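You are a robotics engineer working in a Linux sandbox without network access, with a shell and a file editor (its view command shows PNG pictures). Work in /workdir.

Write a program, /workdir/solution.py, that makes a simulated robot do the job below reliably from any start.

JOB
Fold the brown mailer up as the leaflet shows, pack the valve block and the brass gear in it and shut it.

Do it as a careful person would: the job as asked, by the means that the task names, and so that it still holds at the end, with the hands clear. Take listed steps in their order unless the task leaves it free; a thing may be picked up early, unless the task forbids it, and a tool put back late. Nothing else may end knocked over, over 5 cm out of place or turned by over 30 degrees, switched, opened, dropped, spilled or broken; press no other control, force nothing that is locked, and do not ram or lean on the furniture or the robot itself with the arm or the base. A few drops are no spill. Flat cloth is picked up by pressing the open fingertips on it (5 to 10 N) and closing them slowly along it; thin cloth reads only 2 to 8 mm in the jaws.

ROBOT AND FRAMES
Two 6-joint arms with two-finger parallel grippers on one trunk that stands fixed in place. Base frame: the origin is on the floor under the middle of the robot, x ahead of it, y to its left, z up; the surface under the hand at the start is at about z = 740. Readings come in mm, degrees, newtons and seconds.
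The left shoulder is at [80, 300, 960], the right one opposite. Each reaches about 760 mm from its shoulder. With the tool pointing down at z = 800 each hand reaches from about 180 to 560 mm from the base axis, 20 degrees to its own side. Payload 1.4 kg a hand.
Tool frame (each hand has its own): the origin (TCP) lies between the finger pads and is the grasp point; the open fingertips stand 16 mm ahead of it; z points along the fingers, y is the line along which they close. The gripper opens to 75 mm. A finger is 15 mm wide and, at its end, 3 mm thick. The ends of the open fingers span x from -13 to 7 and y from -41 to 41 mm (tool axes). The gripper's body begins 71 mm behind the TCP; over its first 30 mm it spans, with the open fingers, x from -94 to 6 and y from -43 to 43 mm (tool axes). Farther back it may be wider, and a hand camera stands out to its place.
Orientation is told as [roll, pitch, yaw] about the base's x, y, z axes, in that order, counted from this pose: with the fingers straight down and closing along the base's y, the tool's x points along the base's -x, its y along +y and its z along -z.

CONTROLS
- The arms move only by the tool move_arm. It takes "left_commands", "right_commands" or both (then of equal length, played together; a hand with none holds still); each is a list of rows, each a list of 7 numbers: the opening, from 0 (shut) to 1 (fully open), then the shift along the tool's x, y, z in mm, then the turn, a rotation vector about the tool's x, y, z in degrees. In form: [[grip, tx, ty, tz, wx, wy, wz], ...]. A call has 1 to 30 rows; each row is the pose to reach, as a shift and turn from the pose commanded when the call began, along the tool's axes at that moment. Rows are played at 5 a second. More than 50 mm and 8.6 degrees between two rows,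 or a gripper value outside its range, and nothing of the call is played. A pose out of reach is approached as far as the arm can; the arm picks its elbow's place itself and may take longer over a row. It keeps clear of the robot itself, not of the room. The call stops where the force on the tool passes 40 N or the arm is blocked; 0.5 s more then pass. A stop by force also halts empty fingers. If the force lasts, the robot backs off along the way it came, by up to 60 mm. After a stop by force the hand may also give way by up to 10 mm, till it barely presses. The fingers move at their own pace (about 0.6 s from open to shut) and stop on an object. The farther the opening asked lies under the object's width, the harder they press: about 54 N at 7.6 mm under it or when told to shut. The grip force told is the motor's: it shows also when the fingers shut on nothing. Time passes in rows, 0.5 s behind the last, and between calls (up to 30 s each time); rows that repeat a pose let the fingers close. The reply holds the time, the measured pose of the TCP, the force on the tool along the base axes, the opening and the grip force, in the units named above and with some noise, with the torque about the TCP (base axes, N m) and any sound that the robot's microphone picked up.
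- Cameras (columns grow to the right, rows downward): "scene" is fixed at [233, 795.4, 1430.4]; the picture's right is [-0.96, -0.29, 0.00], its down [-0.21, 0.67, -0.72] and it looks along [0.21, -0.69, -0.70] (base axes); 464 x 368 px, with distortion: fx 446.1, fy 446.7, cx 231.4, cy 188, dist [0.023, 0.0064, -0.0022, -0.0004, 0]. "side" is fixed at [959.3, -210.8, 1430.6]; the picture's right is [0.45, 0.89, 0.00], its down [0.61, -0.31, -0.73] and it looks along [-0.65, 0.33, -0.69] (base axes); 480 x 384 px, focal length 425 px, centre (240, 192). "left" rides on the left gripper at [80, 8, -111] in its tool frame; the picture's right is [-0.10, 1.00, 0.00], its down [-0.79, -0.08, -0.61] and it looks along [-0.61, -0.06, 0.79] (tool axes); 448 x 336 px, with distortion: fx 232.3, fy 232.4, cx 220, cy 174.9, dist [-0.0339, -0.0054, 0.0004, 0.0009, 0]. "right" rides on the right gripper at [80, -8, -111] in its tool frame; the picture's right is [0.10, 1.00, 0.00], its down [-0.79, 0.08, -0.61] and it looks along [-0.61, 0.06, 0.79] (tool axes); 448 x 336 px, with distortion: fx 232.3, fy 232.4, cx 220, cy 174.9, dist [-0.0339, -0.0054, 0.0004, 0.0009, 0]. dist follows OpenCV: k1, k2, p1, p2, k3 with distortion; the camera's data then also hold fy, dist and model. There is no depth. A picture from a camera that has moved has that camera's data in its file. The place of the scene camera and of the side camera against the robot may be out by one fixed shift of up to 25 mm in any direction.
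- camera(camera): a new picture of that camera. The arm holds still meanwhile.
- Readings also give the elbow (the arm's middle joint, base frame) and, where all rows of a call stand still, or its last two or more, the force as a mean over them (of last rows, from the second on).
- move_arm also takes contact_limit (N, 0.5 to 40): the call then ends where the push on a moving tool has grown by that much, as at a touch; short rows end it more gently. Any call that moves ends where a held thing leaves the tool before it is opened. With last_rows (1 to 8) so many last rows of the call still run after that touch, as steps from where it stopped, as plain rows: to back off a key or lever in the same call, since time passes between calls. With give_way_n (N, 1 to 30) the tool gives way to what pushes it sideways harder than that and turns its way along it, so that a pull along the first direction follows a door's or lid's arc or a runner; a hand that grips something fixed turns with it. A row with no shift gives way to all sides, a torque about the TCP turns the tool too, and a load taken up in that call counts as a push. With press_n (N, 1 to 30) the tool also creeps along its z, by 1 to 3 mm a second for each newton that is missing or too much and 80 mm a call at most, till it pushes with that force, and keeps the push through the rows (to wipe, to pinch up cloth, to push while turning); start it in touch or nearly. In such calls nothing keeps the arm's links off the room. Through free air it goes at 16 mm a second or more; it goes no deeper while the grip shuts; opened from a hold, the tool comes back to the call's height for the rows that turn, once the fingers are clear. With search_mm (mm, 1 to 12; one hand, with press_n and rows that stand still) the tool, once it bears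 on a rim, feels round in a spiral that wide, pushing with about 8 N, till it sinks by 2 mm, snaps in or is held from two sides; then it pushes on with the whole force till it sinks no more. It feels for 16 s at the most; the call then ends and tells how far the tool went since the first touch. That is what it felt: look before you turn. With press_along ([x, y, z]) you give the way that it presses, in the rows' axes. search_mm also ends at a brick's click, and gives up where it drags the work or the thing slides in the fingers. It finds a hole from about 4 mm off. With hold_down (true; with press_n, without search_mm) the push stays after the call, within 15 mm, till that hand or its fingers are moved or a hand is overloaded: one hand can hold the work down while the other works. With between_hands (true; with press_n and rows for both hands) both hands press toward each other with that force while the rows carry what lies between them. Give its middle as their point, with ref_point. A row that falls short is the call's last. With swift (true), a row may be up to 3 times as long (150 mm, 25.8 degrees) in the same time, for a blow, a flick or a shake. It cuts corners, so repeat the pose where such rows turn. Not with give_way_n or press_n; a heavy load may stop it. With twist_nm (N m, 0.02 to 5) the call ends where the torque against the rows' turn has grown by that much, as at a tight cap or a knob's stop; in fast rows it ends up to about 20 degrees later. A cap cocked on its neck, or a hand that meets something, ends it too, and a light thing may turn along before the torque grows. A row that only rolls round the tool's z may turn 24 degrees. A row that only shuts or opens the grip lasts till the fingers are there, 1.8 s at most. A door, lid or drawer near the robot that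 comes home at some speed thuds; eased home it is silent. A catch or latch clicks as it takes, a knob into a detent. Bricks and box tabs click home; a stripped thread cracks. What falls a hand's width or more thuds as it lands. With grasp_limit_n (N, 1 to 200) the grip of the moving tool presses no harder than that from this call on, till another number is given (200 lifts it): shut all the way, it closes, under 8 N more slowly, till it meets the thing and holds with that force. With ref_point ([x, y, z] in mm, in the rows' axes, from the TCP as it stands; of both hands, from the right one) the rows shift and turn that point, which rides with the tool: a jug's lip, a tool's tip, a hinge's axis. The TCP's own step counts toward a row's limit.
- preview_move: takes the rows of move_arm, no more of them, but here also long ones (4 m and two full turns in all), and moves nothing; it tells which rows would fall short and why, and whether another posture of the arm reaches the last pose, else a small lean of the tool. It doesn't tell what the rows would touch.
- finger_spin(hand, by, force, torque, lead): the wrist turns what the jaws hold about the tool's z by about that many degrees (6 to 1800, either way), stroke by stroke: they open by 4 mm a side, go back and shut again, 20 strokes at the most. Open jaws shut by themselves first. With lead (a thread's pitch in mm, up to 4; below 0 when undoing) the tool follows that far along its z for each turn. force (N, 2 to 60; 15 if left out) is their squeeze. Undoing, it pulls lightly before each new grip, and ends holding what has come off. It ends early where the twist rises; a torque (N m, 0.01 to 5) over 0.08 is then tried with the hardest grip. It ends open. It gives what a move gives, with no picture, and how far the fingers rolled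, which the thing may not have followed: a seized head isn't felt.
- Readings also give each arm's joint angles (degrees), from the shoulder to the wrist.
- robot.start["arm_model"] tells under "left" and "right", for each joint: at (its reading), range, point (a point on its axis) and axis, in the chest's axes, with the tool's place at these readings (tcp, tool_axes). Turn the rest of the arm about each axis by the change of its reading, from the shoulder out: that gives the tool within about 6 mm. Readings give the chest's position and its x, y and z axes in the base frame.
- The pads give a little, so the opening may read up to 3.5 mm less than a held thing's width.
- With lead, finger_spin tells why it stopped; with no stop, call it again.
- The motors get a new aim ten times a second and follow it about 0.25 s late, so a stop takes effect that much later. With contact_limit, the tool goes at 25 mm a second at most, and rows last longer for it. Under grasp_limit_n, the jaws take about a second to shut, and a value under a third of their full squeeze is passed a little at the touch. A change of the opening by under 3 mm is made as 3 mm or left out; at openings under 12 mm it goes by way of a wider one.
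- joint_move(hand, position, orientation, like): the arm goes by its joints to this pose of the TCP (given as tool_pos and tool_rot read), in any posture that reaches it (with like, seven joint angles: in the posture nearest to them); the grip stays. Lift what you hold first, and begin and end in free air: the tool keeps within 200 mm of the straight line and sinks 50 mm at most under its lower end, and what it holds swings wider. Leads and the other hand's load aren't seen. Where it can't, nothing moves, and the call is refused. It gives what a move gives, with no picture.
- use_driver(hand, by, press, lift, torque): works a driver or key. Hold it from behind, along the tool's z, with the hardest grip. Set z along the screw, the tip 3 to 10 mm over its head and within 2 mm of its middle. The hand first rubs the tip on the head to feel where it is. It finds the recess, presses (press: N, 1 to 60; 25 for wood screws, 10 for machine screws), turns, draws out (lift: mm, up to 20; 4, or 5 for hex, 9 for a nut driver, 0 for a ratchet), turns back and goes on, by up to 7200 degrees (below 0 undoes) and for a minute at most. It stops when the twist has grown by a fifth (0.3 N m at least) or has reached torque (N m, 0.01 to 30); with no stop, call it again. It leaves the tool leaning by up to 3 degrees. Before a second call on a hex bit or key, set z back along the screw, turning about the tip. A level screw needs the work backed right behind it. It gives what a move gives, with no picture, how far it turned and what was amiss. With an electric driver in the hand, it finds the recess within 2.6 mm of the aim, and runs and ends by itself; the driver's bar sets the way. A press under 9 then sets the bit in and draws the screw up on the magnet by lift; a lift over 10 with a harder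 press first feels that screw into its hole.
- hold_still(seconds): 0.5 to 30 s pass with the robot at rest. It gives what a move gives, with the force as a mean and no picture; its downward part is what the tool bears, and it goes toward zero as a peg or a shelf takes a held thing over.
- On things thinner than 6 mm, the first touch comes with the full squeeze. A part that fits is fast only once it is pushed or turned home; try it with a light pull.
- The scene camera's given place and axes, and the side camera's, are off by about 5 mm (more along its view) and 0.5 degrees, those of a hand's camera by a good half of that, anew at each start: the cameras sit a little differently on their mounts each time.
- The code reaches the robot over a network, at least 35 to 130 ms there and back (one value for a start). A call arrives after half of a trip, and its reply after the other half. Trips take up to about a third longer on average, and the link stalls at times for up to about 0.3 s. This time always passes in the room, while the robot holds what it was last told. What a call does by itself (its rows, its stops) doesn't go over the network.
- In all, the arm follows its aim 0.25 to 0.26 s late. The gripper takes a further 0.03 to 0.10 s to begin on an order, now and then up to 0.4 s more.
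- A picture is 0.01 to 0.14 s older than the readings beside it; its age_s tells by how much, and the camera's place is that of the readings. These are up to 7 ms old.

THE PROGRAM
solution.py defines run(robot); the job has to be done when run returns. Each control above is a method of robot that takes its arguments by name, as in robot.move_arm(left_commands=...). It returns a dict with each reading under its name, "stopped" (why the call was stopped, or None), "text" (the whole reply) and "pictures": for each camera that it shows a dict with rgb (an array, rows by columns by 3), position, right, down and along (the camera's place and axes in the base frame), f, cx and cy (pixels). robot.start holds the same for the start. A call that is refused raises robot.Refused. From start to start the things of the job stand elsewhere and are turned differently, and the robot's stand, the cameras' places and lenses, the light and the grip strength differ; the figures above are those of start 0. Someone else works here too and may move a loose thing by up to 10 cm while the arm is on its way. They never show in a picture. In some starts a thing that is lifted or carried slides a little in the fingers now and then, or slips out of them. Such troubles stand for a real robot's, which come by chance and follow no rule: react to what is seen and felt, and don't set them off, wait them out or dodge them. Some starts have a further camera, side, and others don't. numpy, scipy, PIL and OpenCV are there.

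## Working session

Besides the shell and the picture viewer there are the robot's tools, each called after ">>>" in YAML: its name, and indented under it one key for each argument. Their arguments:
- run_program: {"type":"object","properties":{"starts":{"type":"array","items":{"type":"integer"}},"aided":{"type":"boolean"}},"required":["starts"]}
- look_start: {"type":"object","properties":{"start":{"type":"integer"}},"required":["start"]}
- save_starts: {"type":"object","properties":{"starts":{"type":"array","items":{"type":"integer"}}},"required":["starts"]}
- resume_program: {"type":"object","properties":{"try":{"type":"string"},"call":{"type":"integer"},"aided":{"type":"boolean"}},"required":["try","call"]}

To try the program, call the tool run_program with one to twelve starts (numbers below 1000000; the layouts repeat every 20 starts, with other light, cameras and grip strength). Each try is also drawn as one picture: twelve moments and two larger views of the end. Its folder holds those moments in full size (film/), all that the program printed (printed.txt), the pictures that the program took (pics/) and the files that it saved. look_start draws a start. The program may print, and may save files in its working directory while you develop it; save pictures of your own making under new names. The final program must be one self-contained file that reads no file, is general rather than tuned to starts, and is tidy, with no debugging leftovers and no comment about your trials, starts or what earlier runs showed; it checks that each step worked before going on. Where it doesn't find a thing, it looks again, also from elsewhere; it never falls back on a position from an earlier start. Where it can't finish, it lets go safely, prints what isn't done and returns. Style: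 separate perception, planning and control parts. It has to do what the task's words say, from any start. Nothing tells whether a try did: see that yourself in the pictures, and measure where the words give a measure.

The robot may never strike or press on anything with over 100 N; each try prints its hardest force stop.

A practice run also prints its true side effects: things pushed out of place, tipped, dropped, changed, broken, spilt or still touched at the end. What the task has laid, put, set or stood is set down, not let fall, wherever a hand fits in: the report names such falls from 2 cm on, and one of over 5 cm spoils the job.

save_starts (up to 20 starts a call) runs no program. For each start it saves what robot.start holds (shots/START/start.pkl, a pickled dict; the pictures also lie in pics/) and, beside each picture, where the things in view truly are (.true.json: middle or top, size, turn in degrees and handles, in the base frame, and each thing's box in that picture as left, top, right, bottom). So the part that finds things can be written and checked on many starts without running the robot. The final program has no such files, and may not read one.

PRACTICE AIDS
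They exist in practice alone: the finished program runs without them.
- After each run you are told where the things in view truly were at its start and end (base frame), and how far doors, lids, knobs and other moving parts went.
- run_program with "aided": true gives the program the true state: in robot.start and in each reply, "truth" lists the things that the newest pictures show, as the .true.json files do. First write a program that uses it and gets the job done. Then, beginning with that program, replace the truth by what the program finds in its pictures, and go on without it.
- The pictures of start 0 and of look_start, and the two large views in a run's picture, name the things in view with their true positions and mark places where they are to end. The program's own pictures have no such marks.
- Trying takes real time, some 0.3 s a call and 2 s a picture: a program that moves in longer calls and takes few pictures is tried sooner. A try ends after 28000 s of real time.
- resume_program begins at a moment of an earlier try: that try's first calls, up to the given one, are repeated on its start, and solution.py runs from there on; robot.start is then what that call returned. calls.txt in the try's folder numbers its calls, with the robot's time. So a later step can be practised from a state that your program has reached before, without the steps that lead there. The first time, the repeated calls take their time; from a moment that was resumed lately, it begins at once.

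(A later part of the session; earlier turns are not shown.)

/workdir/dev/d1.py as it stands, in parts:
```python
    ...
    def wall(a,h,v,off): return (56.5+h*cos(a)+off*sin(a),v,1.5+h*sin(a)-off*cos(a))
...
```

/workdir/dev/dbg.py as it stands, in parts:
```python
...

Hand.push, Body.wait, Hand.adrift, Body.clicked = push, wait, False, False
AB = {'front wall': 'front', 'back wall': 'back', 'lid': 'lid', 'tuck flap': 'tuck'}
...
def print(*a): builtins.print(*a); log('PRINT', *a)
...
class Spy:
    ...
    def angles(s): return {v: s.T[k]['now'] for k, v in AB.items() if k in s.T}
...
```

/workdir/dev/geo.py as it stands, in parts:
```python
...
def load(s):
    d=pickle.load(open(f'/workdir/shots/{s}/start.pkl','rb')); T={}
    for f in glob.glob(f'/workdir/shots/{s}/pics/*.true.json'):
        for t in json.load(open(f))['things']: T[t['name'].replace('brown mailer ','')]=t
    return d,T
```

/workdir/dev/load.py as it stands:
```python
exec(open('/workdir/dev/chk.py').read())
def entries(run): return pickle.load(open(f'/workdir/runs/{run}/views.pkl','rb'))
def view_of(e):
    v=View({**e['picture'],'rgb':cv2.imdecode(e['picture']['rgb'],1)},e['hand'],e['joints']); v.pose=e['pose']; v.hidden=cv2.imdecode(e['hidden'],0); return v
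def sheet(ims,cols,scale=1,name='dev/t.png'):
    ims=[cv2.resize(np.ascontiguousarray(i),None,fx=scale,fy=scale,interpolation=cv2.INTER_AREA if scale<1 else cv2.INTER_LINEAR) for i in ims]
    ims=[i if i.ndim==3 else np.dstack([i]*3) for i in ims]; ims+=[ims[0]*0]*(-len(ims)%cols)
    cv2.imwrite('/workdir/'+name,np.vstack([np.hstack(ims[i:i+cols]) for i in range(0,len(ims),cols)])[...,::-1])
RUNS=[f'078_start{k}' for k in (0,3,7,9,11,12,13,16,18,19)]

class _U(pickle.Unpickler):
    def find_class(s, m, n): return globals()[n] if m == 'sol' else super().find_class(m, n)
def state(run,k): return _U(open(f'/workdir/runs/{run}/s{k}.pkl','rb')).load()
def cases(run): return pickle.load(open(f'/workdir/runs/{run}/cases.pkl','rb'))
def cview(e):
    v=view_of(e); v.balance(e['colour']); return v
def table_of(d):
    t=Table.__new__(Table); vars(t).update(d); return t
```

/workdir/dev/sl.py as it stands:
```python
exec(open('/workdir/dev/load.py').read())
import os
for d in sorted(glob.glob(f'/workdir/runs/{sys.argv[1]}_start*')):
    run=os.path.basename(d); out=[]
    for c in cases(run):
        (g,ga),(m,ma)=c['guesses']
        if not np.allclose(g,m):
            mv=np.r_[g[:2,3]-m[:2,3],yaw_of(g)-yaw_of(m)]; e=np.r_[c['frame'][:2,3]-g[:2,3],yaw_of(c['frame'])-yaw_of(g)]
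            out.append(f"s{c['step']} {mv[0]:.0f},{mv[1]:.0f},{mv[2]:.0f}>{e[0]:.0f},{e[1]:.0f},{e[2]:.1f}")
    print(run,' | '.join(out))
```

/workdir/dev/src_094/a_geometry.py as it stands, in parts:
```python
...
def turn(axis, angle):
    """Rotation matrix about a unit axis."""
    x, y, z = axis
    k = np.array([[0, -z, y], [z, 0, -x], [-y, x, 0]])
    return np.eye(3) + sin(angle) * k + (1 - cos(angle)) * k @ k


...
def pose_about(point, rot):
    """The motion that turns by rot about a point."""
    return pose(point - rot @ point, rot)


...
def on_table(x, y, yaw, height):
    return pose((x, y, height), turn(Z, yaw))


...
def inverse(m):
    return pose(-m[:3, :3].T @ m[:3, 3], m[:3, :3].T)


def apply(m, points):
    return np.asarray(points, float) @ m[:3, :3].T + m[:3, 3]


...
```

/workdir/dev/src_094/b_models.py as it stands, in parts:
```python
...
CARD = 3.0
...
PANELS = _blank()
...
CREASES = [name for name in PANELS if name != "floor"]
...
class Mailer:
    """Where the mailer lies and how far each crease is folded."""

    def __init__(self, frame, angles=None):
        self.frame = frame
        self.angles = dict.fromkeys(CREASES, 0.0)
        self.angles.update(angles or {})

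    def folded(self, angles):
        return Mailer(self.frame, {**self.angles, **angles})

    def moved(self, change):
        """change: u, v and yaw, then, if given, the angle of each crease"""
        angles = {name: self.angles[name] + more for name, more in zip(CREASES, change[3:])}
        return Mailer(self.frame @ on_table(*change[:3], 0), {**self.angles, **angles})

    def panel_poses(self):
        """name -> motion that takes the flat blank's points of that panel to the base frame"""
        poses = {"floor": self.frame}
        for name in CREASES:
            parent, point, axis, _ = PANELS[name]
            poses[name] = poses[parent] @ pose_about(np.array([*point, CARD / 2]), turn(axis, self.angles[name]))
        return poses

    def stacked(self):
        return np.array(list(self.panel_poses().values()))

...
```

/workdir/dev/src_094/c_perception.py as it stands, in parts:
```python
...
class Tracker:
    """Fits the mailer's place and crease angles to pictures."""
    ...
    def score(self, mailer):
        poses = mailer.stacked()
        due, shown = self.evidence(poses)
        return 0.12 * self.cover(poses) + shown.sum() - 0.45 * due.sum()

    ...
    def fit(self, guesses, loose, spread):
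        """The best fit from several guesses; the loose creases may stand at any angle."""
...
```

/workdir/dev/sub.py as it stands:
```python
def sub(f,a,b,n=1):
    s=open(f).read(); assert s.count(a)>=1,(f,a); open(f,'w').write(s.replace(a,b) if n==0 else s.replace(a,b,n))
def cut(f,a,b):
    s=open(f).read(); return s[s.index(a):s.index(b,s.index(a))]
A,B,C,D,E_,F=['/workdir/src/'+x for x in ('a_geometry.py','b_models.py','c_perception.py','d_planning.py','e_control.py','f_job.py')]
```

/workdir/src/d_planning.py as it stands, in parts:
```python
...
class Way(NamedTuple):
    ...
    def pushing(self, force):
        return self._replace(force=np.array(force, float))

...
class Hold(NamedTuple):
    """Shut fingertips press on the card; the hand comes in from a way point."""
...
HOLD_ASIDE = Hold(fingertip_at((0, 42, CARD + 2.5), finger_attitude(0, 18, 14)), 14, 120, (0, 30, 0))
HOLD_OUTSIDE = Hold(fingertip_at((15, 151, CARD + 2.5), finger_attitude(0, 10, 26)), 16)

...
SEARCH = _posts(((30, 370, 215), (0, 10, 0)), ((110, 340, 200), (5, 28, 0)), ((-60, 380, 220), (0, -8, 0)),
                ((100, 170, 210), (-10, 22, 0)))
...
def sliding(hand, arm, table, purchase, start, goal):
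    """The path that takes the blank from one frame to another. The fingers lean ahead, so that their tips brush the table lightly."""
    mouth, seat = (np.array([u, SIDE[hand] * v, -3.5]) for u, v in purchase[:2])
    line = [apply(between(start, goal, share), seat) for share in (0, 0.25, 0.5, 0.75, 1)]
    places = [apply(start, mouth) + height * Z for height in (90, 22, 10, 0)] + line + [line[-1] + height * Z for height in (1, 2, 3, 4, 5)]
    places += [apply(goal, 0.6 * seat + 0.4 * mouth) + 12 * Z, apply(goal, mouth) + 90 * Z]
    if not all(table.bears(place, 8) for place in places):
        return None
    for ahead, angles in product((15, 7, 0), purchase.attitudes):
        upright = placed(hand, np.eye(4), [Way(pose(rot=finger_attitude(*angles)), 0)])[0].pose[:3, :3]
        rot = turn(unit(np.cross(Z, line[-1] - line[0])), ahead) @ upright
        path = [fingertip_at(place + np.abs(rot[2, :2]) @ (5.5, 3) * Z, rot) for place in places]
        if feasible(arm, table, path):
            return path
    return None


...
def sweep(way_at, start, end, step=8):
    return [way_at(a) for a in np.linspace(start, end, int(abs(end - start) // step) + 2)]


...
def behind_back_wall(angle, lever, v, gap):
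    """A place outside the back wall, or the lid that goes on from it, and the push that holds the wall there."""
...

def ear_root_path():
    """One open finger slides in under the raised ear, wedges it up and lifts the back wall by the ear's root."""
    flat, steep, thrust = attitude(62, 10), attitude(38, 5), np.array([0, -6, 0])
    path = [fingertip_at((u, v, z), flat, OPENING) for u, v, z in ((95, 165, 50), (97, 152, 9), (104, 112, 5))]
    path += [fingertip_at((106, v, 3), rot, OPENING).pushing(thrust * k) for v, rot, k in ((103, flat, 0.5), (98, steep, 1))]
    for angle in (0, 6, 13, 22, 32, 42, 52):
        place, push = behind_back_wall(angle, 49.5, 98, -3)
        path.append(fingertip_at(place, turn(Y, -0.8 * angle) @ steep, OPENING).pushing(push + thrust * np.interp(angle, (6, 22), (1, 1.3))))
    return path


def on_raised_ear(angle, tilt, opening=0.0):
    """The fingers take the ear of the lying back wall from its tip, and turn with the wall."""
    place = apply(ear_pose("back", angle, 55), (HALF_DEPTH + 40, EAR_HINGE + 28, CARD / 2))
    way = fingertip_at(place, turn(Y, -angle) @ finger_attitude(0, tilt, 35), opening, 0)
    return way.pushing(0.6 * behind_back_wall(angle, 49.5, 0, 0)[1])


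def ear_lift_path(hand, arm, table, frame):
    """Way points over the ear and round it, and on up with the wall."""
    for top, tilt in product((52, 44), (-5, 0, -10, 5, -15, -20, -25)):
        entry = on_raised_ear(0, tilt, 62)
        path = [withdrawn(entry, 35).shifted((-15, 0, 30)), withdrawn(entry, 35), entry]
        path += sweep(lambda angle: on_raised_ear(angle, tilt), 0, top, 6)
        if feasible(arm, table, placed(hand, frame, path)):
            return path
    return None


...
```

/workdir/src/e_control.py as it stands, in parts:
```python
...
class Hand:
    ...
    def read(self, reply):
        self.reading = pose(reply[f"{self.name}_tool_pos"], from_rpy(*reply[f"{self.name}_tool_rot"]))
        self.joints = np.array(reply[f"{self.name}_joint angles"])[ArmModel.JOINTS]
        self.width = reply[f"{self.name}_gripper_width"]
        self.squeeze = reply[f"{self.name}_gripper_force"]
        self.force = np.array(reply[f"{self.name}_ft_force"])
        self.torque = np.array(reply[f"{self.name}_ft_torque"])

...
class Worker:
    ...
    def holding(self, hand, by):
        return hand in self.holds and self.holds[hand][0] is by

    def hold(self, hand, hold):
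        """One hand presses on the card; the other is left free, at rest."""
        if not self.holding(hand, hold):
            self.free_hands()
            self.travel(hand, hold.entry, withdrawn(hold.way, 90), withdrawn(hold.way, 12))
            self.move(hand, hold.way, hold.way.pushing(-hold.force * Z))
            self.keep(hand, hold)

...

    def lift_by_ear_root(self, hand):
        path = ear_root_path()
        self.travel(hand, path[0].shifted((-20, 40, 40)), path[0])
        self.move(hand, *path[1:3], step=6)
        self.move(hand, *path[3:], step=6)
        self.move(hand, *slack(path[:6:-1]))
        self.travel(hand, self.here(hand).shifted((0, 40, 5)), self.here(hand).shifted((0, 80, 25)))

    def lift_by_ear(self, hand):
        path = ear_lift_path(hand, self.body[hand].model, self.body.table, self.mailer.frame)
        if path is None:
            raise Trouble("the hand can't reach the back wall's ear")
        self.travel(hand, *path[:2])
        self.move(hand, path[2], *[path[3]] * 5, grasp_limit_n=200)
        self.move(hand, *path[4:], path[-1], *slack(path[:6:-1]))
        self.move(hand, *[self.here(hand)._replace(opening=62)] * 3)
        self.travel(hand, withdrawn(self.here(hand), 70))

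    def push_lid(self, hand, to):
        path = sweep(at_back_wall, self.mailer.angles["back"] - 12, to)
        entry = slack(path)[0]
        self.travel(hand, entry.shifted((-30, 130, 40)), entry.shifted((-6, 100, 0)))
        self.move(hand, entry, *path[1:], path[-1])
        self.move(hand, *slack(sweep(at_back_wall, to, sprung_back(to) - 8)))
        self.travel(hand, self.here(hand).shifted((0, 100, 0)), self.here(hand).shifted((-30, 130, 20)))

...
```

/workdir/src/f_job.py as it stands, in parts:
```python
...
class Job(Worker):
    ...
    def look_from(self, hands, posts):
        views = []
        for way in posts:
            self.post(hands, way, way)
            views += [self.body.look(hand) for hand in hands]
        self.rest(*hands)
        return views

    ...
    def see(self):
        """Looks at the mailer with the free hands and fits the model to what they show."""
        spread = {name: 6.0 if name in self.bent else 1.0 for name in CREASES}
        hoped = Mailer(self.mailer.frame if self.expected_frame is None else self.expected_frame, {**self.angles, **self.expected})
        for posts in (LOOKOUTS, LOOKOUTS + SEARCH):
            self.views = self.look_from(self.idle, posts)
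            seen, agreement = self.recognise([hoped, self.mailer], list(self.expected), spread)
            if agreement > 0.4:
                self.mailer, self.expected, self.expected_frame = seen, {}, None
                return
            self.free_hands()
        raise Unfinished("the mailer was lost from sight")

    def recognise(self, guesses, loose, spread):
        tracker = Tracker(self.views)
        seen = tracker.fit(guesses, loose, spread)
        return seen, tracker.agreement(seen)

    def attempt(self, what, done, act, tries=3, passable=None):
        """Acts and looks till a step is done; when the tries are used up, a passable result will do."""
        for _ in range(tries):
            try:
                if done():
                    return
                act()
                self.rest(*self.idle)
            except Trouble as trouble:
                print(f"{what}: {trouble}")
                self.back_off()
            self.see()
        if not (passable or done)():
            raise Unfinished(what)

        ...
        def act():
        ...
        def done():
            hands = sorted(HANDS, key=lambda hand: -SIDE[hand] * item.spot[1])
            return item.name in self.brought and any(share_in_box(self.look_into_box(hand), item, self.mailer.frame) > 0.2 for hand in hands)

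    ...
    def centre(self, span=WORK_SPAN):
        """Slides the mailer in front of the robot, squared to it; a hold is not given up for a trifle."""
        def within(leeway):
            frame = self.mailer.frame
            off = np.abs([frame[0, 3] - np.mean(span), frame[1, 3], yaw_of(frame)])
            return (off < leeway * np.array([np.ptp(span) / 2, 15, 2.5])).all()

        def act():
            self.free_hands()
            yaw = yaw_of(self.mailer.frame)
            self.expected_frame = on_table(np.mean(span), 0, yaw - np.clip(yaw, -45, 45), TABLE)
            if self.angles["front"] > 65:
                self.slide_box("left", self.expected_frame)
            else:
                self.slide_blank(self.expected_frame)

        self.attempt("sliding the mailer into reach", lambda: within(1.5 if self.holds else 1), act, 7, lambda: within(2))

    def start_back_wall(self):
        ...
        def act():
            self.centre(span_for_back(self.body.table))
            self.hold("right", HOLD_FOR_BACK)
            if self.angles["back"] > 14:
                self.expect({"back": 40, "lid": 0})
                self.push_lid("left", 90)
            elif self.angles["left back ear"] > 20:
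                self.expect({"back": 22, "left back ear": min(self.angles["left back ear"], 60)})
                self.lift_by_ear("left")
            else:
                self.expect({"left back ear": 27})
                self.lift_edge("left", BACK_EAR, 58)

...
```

```bash
cd /workdir && cat > /tmp/e.py <<'E'
exec(open('dev/sub.py').read())
sub(B,'''    """Where the mailer lies and how far each crease is folded."""

    def __init__(self, frame, angles=None):
        self.frame = frame
''','''    """Where the mailer lies and how far each crease is folded; tipped, it rests on its back wall."""

    def __init__(self, frame, angles=None, tipped=False):
        self.frame, self.tipped = frame, tipped
''')
sub(B,'Mailer(self.frame, {**self.angles, **angles})','Mailer(self.frame, {**self.angles, **angles}, self.tipped)')
sub(B,'on_table(*change[:3], 0), {**self.angles, **angles})','on_table(*change[:3], 0), {**self.angles, **angles}, self.tipped)')
sub(B,cut(B,'    def panel_poses','    def stacked'),'''    def crease_motion(self, name):
        _, point, axis, _ = PANELS[name]
        return pose_about(np.array([*point, CARD / 2]), turn(axis, self.angles[name]))

    def panel_poses(self):
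        """name -> motion that takes the flat blank's points of that panel to the base frame"""
        poses = {"floor": self.frame @ inverse(self.crease_motion("back")) if self.tipped else self.frame}
        for name in CREASES:
            poses[name] = poses[PANELS[name][0]] @ self.crease_motion(name)
        return poses

''')
sub(D,'''HOLD_OUTSIDE =''','''HOLD_TO_RIGHT = Hold(holding(15, 140, 25, 0), 4)
HOLD_OUTSIDE =''')
sub(D,'''places += [apply(goal, 0.6 * seat + 0.4 * mouth) + 12 * Z, apply(goal, mouth) + 90 * Z]''','''places += [apply(goal, 0.3 * seat + 0.7 * mouth) + height * Z for height in (6, 12, 90)]''')
sub(D,cut(D,'def ear_root_path','def on_raised_ear'),'')
sub(E_,cut(E_,'    def lift_by_ear_root','    def lift_by_ear('),'')
sub(D,'way.pushing(0.6 * behind_back_wall(angle, 49.5, 0, 0)[1])','way.pushing(behind_back_wall(angle, 50, 0, 0)[1])')
sub(D,'product((52, 44), (-5, 0','product((56, 50, 45), (-5, 0')
sub(E_,'sweep(at_back_wall, self.mailer.angles["back"] - 12, to)','sweep(at_back_wall, max(self.mailer.angles["back"] - 12, 9), to)')
sub(F,'''        for posts in (LOOKOUTS, LOOKOUTS + SEARCH):
            self.views = self.look_from(self.idle, posts)
            seen, agreement = self.recognise([hoped, self.mailer], list(self.expected), spread)
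''','''        for posts in (LOOKOUTS, LOOKOUTS + SEARCH):
            guesses = [hoped, self.mailer]
            if not self.holds:
                guesses += [Mailer(guess.frame, guess.angles, True) for guess in guesses if 12 < guess.angles["back"] < 65]
            self.views = self.look_from(self.idle, posts)
            seen, agreement = self.recognise(guesses, list(self.expected), spread)
''')
sub(F,'''                if done():
                    return
                act()
''','''                if self.mailer.tipped:
                    self.hold("right", HOLD_TO_RIGHT)
                elif done():
                    return
                else:
                    act()
''')
sub(F,'within(1.5 if self.holds else 1), act, 7, lambda: within(2))','within(2 if self.holds else 1), act, 7, lambda: within(2))')
sub(F,'''            if self.angles["back"] > 14:''','''            if self.angles["back"] > 15:''')
E
python3 /tmp/e.py; sed -i 's/^Hand.push, Body.wait, Hand.adrift, Body.clicked = push, wait, False, False/Hand.push, Body.wait, Hand.adrift, Body.clicked, Mailer.tipped = push, wait, False, False, False/; s/off, f.a={agreement:.2f} {t:.0f}s.)/off, f"a={agreement:.2f} {t:.0f}s", "TIPPED" * seen.tipped)/' dev/dbg.py; sed -i 's/(g,ga),(m,ma)=c\[.guesses.\]/(g,ga),(m,ma)=c["guesses"][:2]/' dev/sl.py
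cat > dev/t30.py <<'E'
exec(open('/workdir/dev/load.py').read())
for run in sys.argv[1:]:
    out=[]
    for i,c in enumerate(cases(run)):
        if len(c['views'])<4 or not 12<c['angles']['back']<65: continue
        T=Tracker([cview(e) for e in c['views']]); G=[Mailer(f,{**a,'back':c['angles']['back']} if c['tilt']>5 else a) for f,a in c['guesses'][:2]]
        a=T.fit(G,c['loose'],c['spread']); b=T.fit([Mailer(g.frame,g.angles,True) for g in G],c['loose'],c['spread'])
        out.append(f"s{c['step']} t{c['tilt']} {T.score(a):.0f}/{T.score(b):.0f} B{b.angles['back']:.0f}")
    print(run,' | '.join(out))
E
(python3 dev/t30.py 098_start19 095_start3 > /tmp/a.txt & python3 dev/t30.py 095_start15 095_start16 091_start2 > /tmp/b.txt; wait); cat /tmp/a.txt /tmp/b.txt
```

```text
098_start19 s2 t17 13015/13852 B17 | s2 t17 13194/13859 B16 | s2 t21 12950/13943 B20 | s2 t23 12879/13990 B23 | s2 t24 12640/13763 B23 | s2 t25 12519/13627 B24 | s2 t26 12305/13540 B26 | s2 t26 16044/15413 B25
095_start3 s3 t0 13972/9566 B37 | s3 t0 13770/9776 B28 | s3 t0 13780/9643 B31 | s3 t0 13463/9461 B34 | s4 t0 12819/8822 B30 | s5 t0 10804/4356 B56
095_start15 s3 t0 13276/8258 B36 | s3 t0 13313/8659 B32 | s3 t0 13131/9007 B29 | s3 t0 13150/8640 B33 | s3 t0 12863/8881 B30 | s5 t0 9981/3592 B58
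095_start16 s3 t0 13820/8800 B38 | s4 t0 12791/8976 B26 | s5 t0 10789/3926 B59
091_start2 s3 t0 13690/8466 B37 | s5 t0 10751/3762 B59 | s8 t0 6559/1097 B129 | s8 t0 6924/905 B56
```

```bash
cd /workdir && ls && cat dev/build.sh && cat dev/xU.py && wc -l src/*
```

```text
dev
pics
runs
shots
solution.py
src
start0
#!/bin/bash
# dev/build.sh [experiment file] [state pickle]: builds solution.py
cd /workdir
cat src/[a-z]_*.py > solution.py
if [ -n "$1" ]; then
  cat dev/dbg.py >> solution.py
  if [ -n "$2" ]; then echo "STATE='$(base64 -w0 $2)'" >> solution.py; fi
  cat $1 >> solution.py
fi
python3 -c "import solution"
TRUTH = False
  112 src/a_geometry.py
  214 src/b_models.py
  421 src/c_perception.py
  455 src/d_planning.py
  503 src/e_control.py
  399 src/f_job.py
 2104 total
```

```bash
cd /workdir && cat src/f_job.py
```

```text
# ======================================================================
# The job: each step is tried, looked at, and tried again if need be
# ======================================================================

ITEMS = (BLOCK, GEAR)


class Unfinished(Exception):
    """A step could not be done."""


class Job(Worker):

    def __init__(self, body):
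        super().__init__(body)
        self.expected, self.expected_frame = {}, None
        self.bent = set()  # creases that have been worked on
        self.views = []  # the newest pictures
        self.items = {}  # name -> frame where the item was last seen
        self.brought = set()  # items that have been carried to the box

    @property
    def angles(self):
        return self.mailer.angles

    # ---- looking

    def look_from(self, hands, posts):
        views = []
        for way in posts:
            self.post(hands, way, way)
            views += [self.body.look(hand) for hand in hands]
        self.rest(*hands)
        return views

    def survey(self):
        """Finds the flat blank, calibrates both arms against it and measures the table."""
        for _ in range(3):
            self.rest(*HANDS)
            views = self.look_from(HANDS, LOOKOUTS + SEARCH[:1])
            for hand in HANDS:
                views += self.look_from([hand], SURVEY)
            frame, fit = find_blank(views)
            if fit < 0.3:
                continue
            for hand in HANDS:
                self.body[hand].card_colour = card_colour([view for view in views if view.hand == hand], frame)
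            for view in views:
                view.balance(self.body[view.hand].card_colour)
            sightings = [sighting for sighting in (Sighting(view, frame) for view in views) if sighting.good]
            if len(sightings) < 10:
                continue
            calibrations, frame, sightings = calibrate({hand: self.body[hand].calibration for hand in HANDS}, frame, sightings)
            if min(sum(s.view.hand == hand for s in sightings) for hand in HANDS) < 5:
                continue
            for hand in HANDS:
                self.body[hand].calibration = calibrations[hand]
            for view in views:
                view.pose = calibrations[view.hand].camera(view.joints, view.reported)
            self.body.table, self.mailer, self.views = Table(views, frame), Mailer(frame), views
            return
        raise Unfinished("the flat mailer was not found")

    def expect(self, angles):
        self.expected.update(angles)
        self.bent.update(angles)

    def see(self):
        """Looks at the mailer with the free hands and fits the model to what they show."""
        spread = {name: 6.0 if name in self.bent else 1.0 for name in CREASES}
        hoped = Mailer(self.mailer.frame if self.expected_frame is None else self.expected_frame, {**self.angles, **self.expected})
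        for posts in (LOOKOUTS, LOOKOUTS + SEARCH):
            guesses = [hoped, self.mailer]
            if not self.holds:
                guesses += [Mailer(guess.frame, guess.angles, True) for guess in guesses if 12 < guess.angles["back"] < 65]
            self.views = self.look_from(self.idle, posts)
            seen, agreement = self.recognise(guesses, list(self.expected), spread)
            if agreement > 0.4:
                self.mailer, self.expected, self.expected_frame = seen, {}, None
                return
            self.free_hands()
        raise Unfinished("the mailer was lost from sight")

    def recognise(self, guesses, loose, spread):
        tracker = Tracker(self.views)
        seen = tracker.fit(guesses, loose, spread)
        return seen, tracker.agreement(seen)

    def attempt(self, what, done, act, tries=3, passable=None):
        """Acts and looks till a step is done; when the tries are used up, a passable result will do."""
        for _ in range(tries):
            try:
                if self.mailer.tipped:
                    self.hold("right", HOLD_TO_RIGHT)
                elif done():
                    return
                else:
                    act()
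                self.rest(*self.idle)
            except Trouble as trouble:
                print(f"{what}: {trouble}")
                self.back_off()
            self.see()
        if not (passable or done)():
            raise Unfinished(what)

    def fold(self, what, crease, act, good, passable, tries=3):
        """Works on a crease till it rests beyond an angle."""
        self.attempt(what, lambda: self.angles[crease] > good, act, tries, lambda: self.angles[crease] > passable)

    # ---- items

    def best_sight(self, item, views):
        raised = [outline for outline in self.mailer.outlines().values() if outline[:, 2].max() > TABLE + 20]
        for view in views:
            view.hide(raised, 2)
        return max((find_item(view, item, self.body.table) for view in views), key=lambda found: found[1], default=(None, 0))

    def search(self, item):
        """Where an item lies, roughly."""
        for posts in ([], SEARCH[:2], SEARCH[2:] + LOOKOUTS):
            if posts:
                self.views = self.look_from(HANDS, posts)
            frame, fit = self.best_sight(item, self.views)
            if fit > 0.7:
                return frame
        if fit < 0.3:
            raise Trouble(f"the {item.name} was not found")
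        return frame

    def approach(self, item):
        """Brings a hand over an item and looks at it from there; tells how to take it."""
        frame = self.items.pop(item.name, None)
        frame, self.views = self.search(item) if frame is None else frame, []
        hand, skip = "left" if frame[1, 3] > 0 else "right", 0
        for _ in range(5):
            options = (grasp for grasp in grasps(hand, item, frame) if grasp.reachable(self.body[hand].model, self.body.table))
            grasp = next(options, None)
            if grasp is None:
                raise Trouble(f"the {item.name} is out of reach")
            hover = withdrawn(grasp._replace(tilt=grasp.tilt - 15 * skip).way(OPENING), HOVER)
            self.body.move(hand, hover, hover, **BRISK)
            seen, fit = self.best_sight(item, [self.body.look(hand)])
            if seen is not None and fit > 0.4:
                moved = inverse(frame) @ seen
                turned, frame = 0 if item.round else wrap(yaw_of(moved), 180), seen
                if fit > 0.72 and not skip and np.linalg.norm(moved[:2, 3]) < 15 and abs(turned) < 8:
                    return grasp._replace(frame=on_table(*seen[:2, 3], yaw_of(grasp.frame) + turned, TABLE))
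            elif skip:
                break
            skip = int(fit <= 0.4)
        raise Trouble(f"the {item.name} is not where it was")

    def reach_for(self, item):
        """Brings the open fingers down on either side of an item, making sure on the way that it is still there."""
        grasp = self.approach(item)
        hand, way = grasp.hand, grasp.way(min(item.width + 28, OPENING))
        for stage, pace in ((withdrawn(way, 35), dict(step=25)), (way, dict(step=6, contact_limit=18))):
            self.body.move(hand, stage, stage, **pace)
            seen, fit = self.best_sight(item, [self.body.look(hand)])
            if fit > 0.5 and np.linalg.norm((seen - grasp.frame)[:2, 3]) > 8:
                raise Trouble(f"the {item.name} has been moved")
        if self.body[hand].lag[2] < -7:
            raise Trouble(f"a finger came down on the {item.name}")
        return grasp

    def set_aside(self, item, grasp, goal):
        arm, table = self.body[grasp.hand].model, self.body.table
        options = (grasp._replace(frame=frame) for frame in parking_places(grasp.hand, item, table, self.mailer.frame, goal))
        parking = next((option for option in options if option.reachable(arm, table)), None)
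        if parking is None:
            raise Trouble(f"there is no room for the {item.name}")
        self.put_aside(item, grasp, parking)
        self.rest(grasp.hand)

    def make_room(self):
        """Items that lie where the blank or the hands will pass are set aside."""
        surveyed, goal = self.views, on_table(np.mean(span_for_back(self.body.table)), 0, 0, TABLE)
        for item in ITEMS:
            self.views = surveyed
            for _ in range(6):
                try:
                    frame = self.items[item.name] = self.search(item)
                    if out_of_the_way(item, frame, self.mailer.frame, goal):
                        break
                    self.set_aside(item, self.reach_for(item), goal)
                except Trouble as trouble:
                    print(f"setting the {item.name} aside: {trouble}")
                    self.back_off()
                self.views = []
            else:
                raise Unfinished(f"the {item.name} could not be set aside")

    def look_into_box(self, hand):
        self.travel(hand, *OVER_BOX, OVER_BOX[-1])
        view = self.body.look(hand)
        self.travel(hand, OVER_BOX[0])
        self.rest(hand)
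        return view

    def pack(self, item):
        def act():
            self.centre()
            grasp = self.reach_for(item)
            if grasp.tilt == PACKING_TILT and not grasp.lean:
                self.brought.add(item.name)
                self.put_in(item, grasp)
            else:
                self.set_aside(item, grasp, self.mailer.frame)

        def done():
            hands = sorted(HANDS, key=lambda hand: -SIDE[hand] * item.spot[1])
            return item.name in self.brought and any(share_in_box(self.look_into_box(hand), item, self.mailer.frame) > 0.2 for hand in hands)

        self.attempt(f"packing the {item.name}", done, act, 6)

    # ---- folding

    def centre(self, span=WORK_SPAN):
        """Slides the mailer in front of the robot, squared to it; a hold is not given up for a trifle."""
        def within(leeway):
            frame = self.mailer.frame
            off = np.abs([frame[0, 3] - np.mean(span), frame[1, 3], yaw_of(frame)])
            return (off < leeway * np.array([np.ptp(span) / 2, 15, 2.5])).all()

        def act():
            self.free_hands()
            yaw = yaw_of(self.mailer.frame)
            self.expected_frame = on_table(np.mean(span), 0, yaw - np.clip(yaw, -45, 45), TABLE)
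            if self.angles["front"] > 65:
                self.slide_box("left", self.expected_frame)
            else:
                self.slide_blank(self.expected_frame)

        self.attempt("sliding the mailer into reach", lambda: within(2 if self.holds else 1), act, 7, lambda: within(2))

    def start_back_wall(self):
        """Raises the back wall, with the lid on it, far enough that a finger can get under the lid."""
        def act():
            self.centre(span_for_back(self.body.table))
            self.hold("right", HOLD_FOR_BACK)
            if self.angles["back"] > 15:
                self.expect({"back": 40, "lid": 0})
                self.push_lid("left", 90)
            elif self.angles["left back ear"] > 20:
                self.expect({"back": 22, "left back ear": min(self.angles["left back ear"], 60)})
                self.lift_by_ear("left")
            else:
                self.expect({"left back ear": 27})
                self.lift_edge("left", BACK_EAR, 58)

        self.fold("raising the back wall", "back", act, 35, 28, 10)

    def raise_front_wall(self):
        def act():
            self.centre(span_for_front(self.body.table))
            self.hold("right", HOLD_FOR_FRONT)
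            if self.angles["front"] > 18:
                self.expect({"front": 90, "left front ear": -38, "right front ear": -38})
                self.push_front_wall("left")
            else:
                self.expect({"front": 30})
                self.lift_edge("left", FRONT, 55)

        self.fold("raising the front wall", "front", act, 76, 68, 10)

    def finish_back_wall(self):
        """An ear that is bent far in meets the side wall soon after the back wall has passed upright."""
        def act():
            self.centre(span_for_lid(self.body.table))
            self.hold("right", HOLD_OUTSIDE)
            self.expect({"back": 55, "lid": 0})
            self.push_lid("left", 118 if self.angles["left back ear"] < 37 else 98)

        self.fold("raising the back wall", "back", act, 44, 38)

    def fold_ears(self, hand):
        def act(wall):
            self.centre()
            self.hold(OTHER[hand], HOLD_ASIDE)
            self.expect({f"{hand} {wall} ear": 88, wall: self.angles[wall] - 12})
            self.fold_ear(hand, wall)

        for wall in ("back", "front"):
            self.fold(f"folding the {hand} {wall} ear in", f"{hand} {wall} ear", lambda: act(wall), 68, 55, 4)

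    def square_front_wall(self):
        def act():
            self.centre()
            self.hold("left", HOLD_ASIDE)
            self.expect({"front": 90})
            self.nudge_front_wall("right")

        self.fold("standing the front wall upright", "front", act, 85, 80)

    def lock_side(self, hand):
        """The left side is rolled while the right hand holds the back wall up; the left side then serves to hold the box."""
        parts = [f"{hand} {part}" for part in SIDE_PARTS]

        def rolled():
            outer, rim, inner = (self.angles[part] for part in parts)
            return outer > 80 and rim + inner > 150

        def lift():
            if hand == "left":
                self.hold("right", HOLD_ASIDE)
            self.expect(dict(zip(parts, (10, 10))))
            self.lift_edge(hand, SIDE_WALL, 48)

        def roll():
            if hand == "left":
                self.free_hands()
                self.hold_back_wall("right")
            self.raise_side(hand)
            if hand == "left":
                self.turn_back_wall("right", 90)
            self.roll_side(hand)

        def act():
            self.centre()
            if hand == "right":
                self.hold_side("left")
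            if self.mailer.height(f"{hand} inner") < 22:
                return lift()
            self.expect({**dict.fromkeys(parts, 90), "back": 90})
            if rolled():
                self.travel(hand, on_rim(34, 70), on_rim(34, 6))
            else:
                roll()
            for _ in range(2):
                self.seat_side(hand)
                if self.body.clicked:
                    break
            self.travel(hand, on_rim(24, 70))
            self.free_hands()

        self.body.clicked = False
        self.attempt(f"locking the {hand} side", lambda: rolled() and self.body.clicked, act, 6, rolled)

    def fold_wing_in(self, hand):
        def act():
            self.centre()
            self.free_hands()
            self.hold_front_wall(OTHER[hand])
            self.expect({f"{hand} wing": 90})
            self.fold_wing(hand)
            self.rest(hand)
            self.free_hands()

        self.fold(f"folding the {hand} wing", f"{hand} wing", act, 80, 72, 4)

    def shut(self):
        def act():
            self.centre()
            if self.angles["lid"] > 15:
                self.expect({"lid": 90, "tuck": 88})
                self.shut_lid("left")
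            elif self.angles["tuck"] > 42:
                self.expect({"lid": 26, "tuck": 82})
                self.crease_lid("left")
            else:
                self.expect({"lid": 0, "tuck": 55})
                self.bend_tuck("left")

        self.fold("shutting the lid", "lid", act, 84, 84, 8)

    def steps(self):
        """What has to be done, in its order."""
        return [("finding the mailer", self.survey),
                ("making room", self.make_room),
                ("back wall", self.start_back_wall),
                ("front wall", self.raise_front_wall),
                ("back wall upright", self.finish_back_wall),
                ("left ears", lambda: self.fold_ears("left")),
                ("right ears", lambda: self.fold_ears("right")),
                ("front wall upright", self.square_front_wall),
                ("left side", lambda: self.lock_side("left")),
                ("right side", lambda: self.lock_side("right")),
                ("gear", lambda: self.pack(GEAR)),
                ("valve block", lambda: self.pack(BLOCK)),
                ("left wing", lambda: self.fold_wing_in("left")),
                ("right wing", lambda: self.fold_wing_in("right")),
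                ("lid", self.shut)]


def run(robot):
    job = Job(Body(robot))
    steps = job.steps()
    try:
        while steps:
            steps[0][1]()
            steps.pop(0)
        job.free_hands()
    except (Unfinished, Trouble) as trouble:
        print(f"Stopped at: {trouble}. Not done: {', '.join(name for name, _ in steps)}.")
        try:
            job.back_off()
        except Trouble as further:
            print(f"The hands could not be drawn back: {further}")
```

```bash
cd /workdir && dev/build.sh dev/xU.py && echo ok && cat dev/se.sh dev/lg.sh dev/fm.py | head -60
```

```text
ok
#!/bin/bash
# dev/se.sh RUN from to: true states at each look
for d in /workdir/runs/$1_start*; do echo -n "${d##*start}: "; sed -n "/=== $2 /,/=== $3 /p" $d/log.txt | grep SEE | sed 's/|.*//; s/.* t[0-9]* / /; s/ [lr]fe=[-0-9?]*//g; s/?//g' | tr '\n' ';'; echo; done
#!/bin/bash
# dev/lg.sh RUN_startN [from-step] [to-step]: concise log
sed -n "/=== ${2:-0} /,/=== ${3:-99} /p" /workdir/runs/$1/log.txt | grep -v "^  ~\|SIGHT\|{'stops so far[^}]*} None" | sed "s/ [lr][fb]e[=:][-0-9?/]*//g; s/(the readings.*//; s/ out of reach, approached as far as the arm can//; s/'stops so far[^}]*//; s/ a=/ /; s/the force on the tool passed its limit//" | cut -c1-${W:-150}
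import sys,glob,re,collections,numpy as np
for tag in sys.argv[1:]:
    M=collections.defaultdict(dict)
    for d in sorted(glob.glob(f'/workdir/runs/{tag}_start*')):
        steps=[(int(m[2]),int(m[1])) for m in re.finditer(r'=== (\d+) .*call (\d+)',open(d+'/log.txt').read())]
        for l in open(d+'/trace.txt'):
            p=l.split()
            if len(p)<3: continue
            k=max([s for n,s in steps if n<int(p[0])],default=0)
            for i,f in enumerate(re.findall(r' F=(\d+) w',l.split('>>')[0])):
                key=(k,p[1].split(':')[0],'hold' if i else 'work'); M[key][d]=max(M[key].get(d,0),int(f))
    print(tag)
    for k,v in sorted(M.items()):
        if max(v.values())>=31: print('  ',k,sorted(v.values())[-6:])
```

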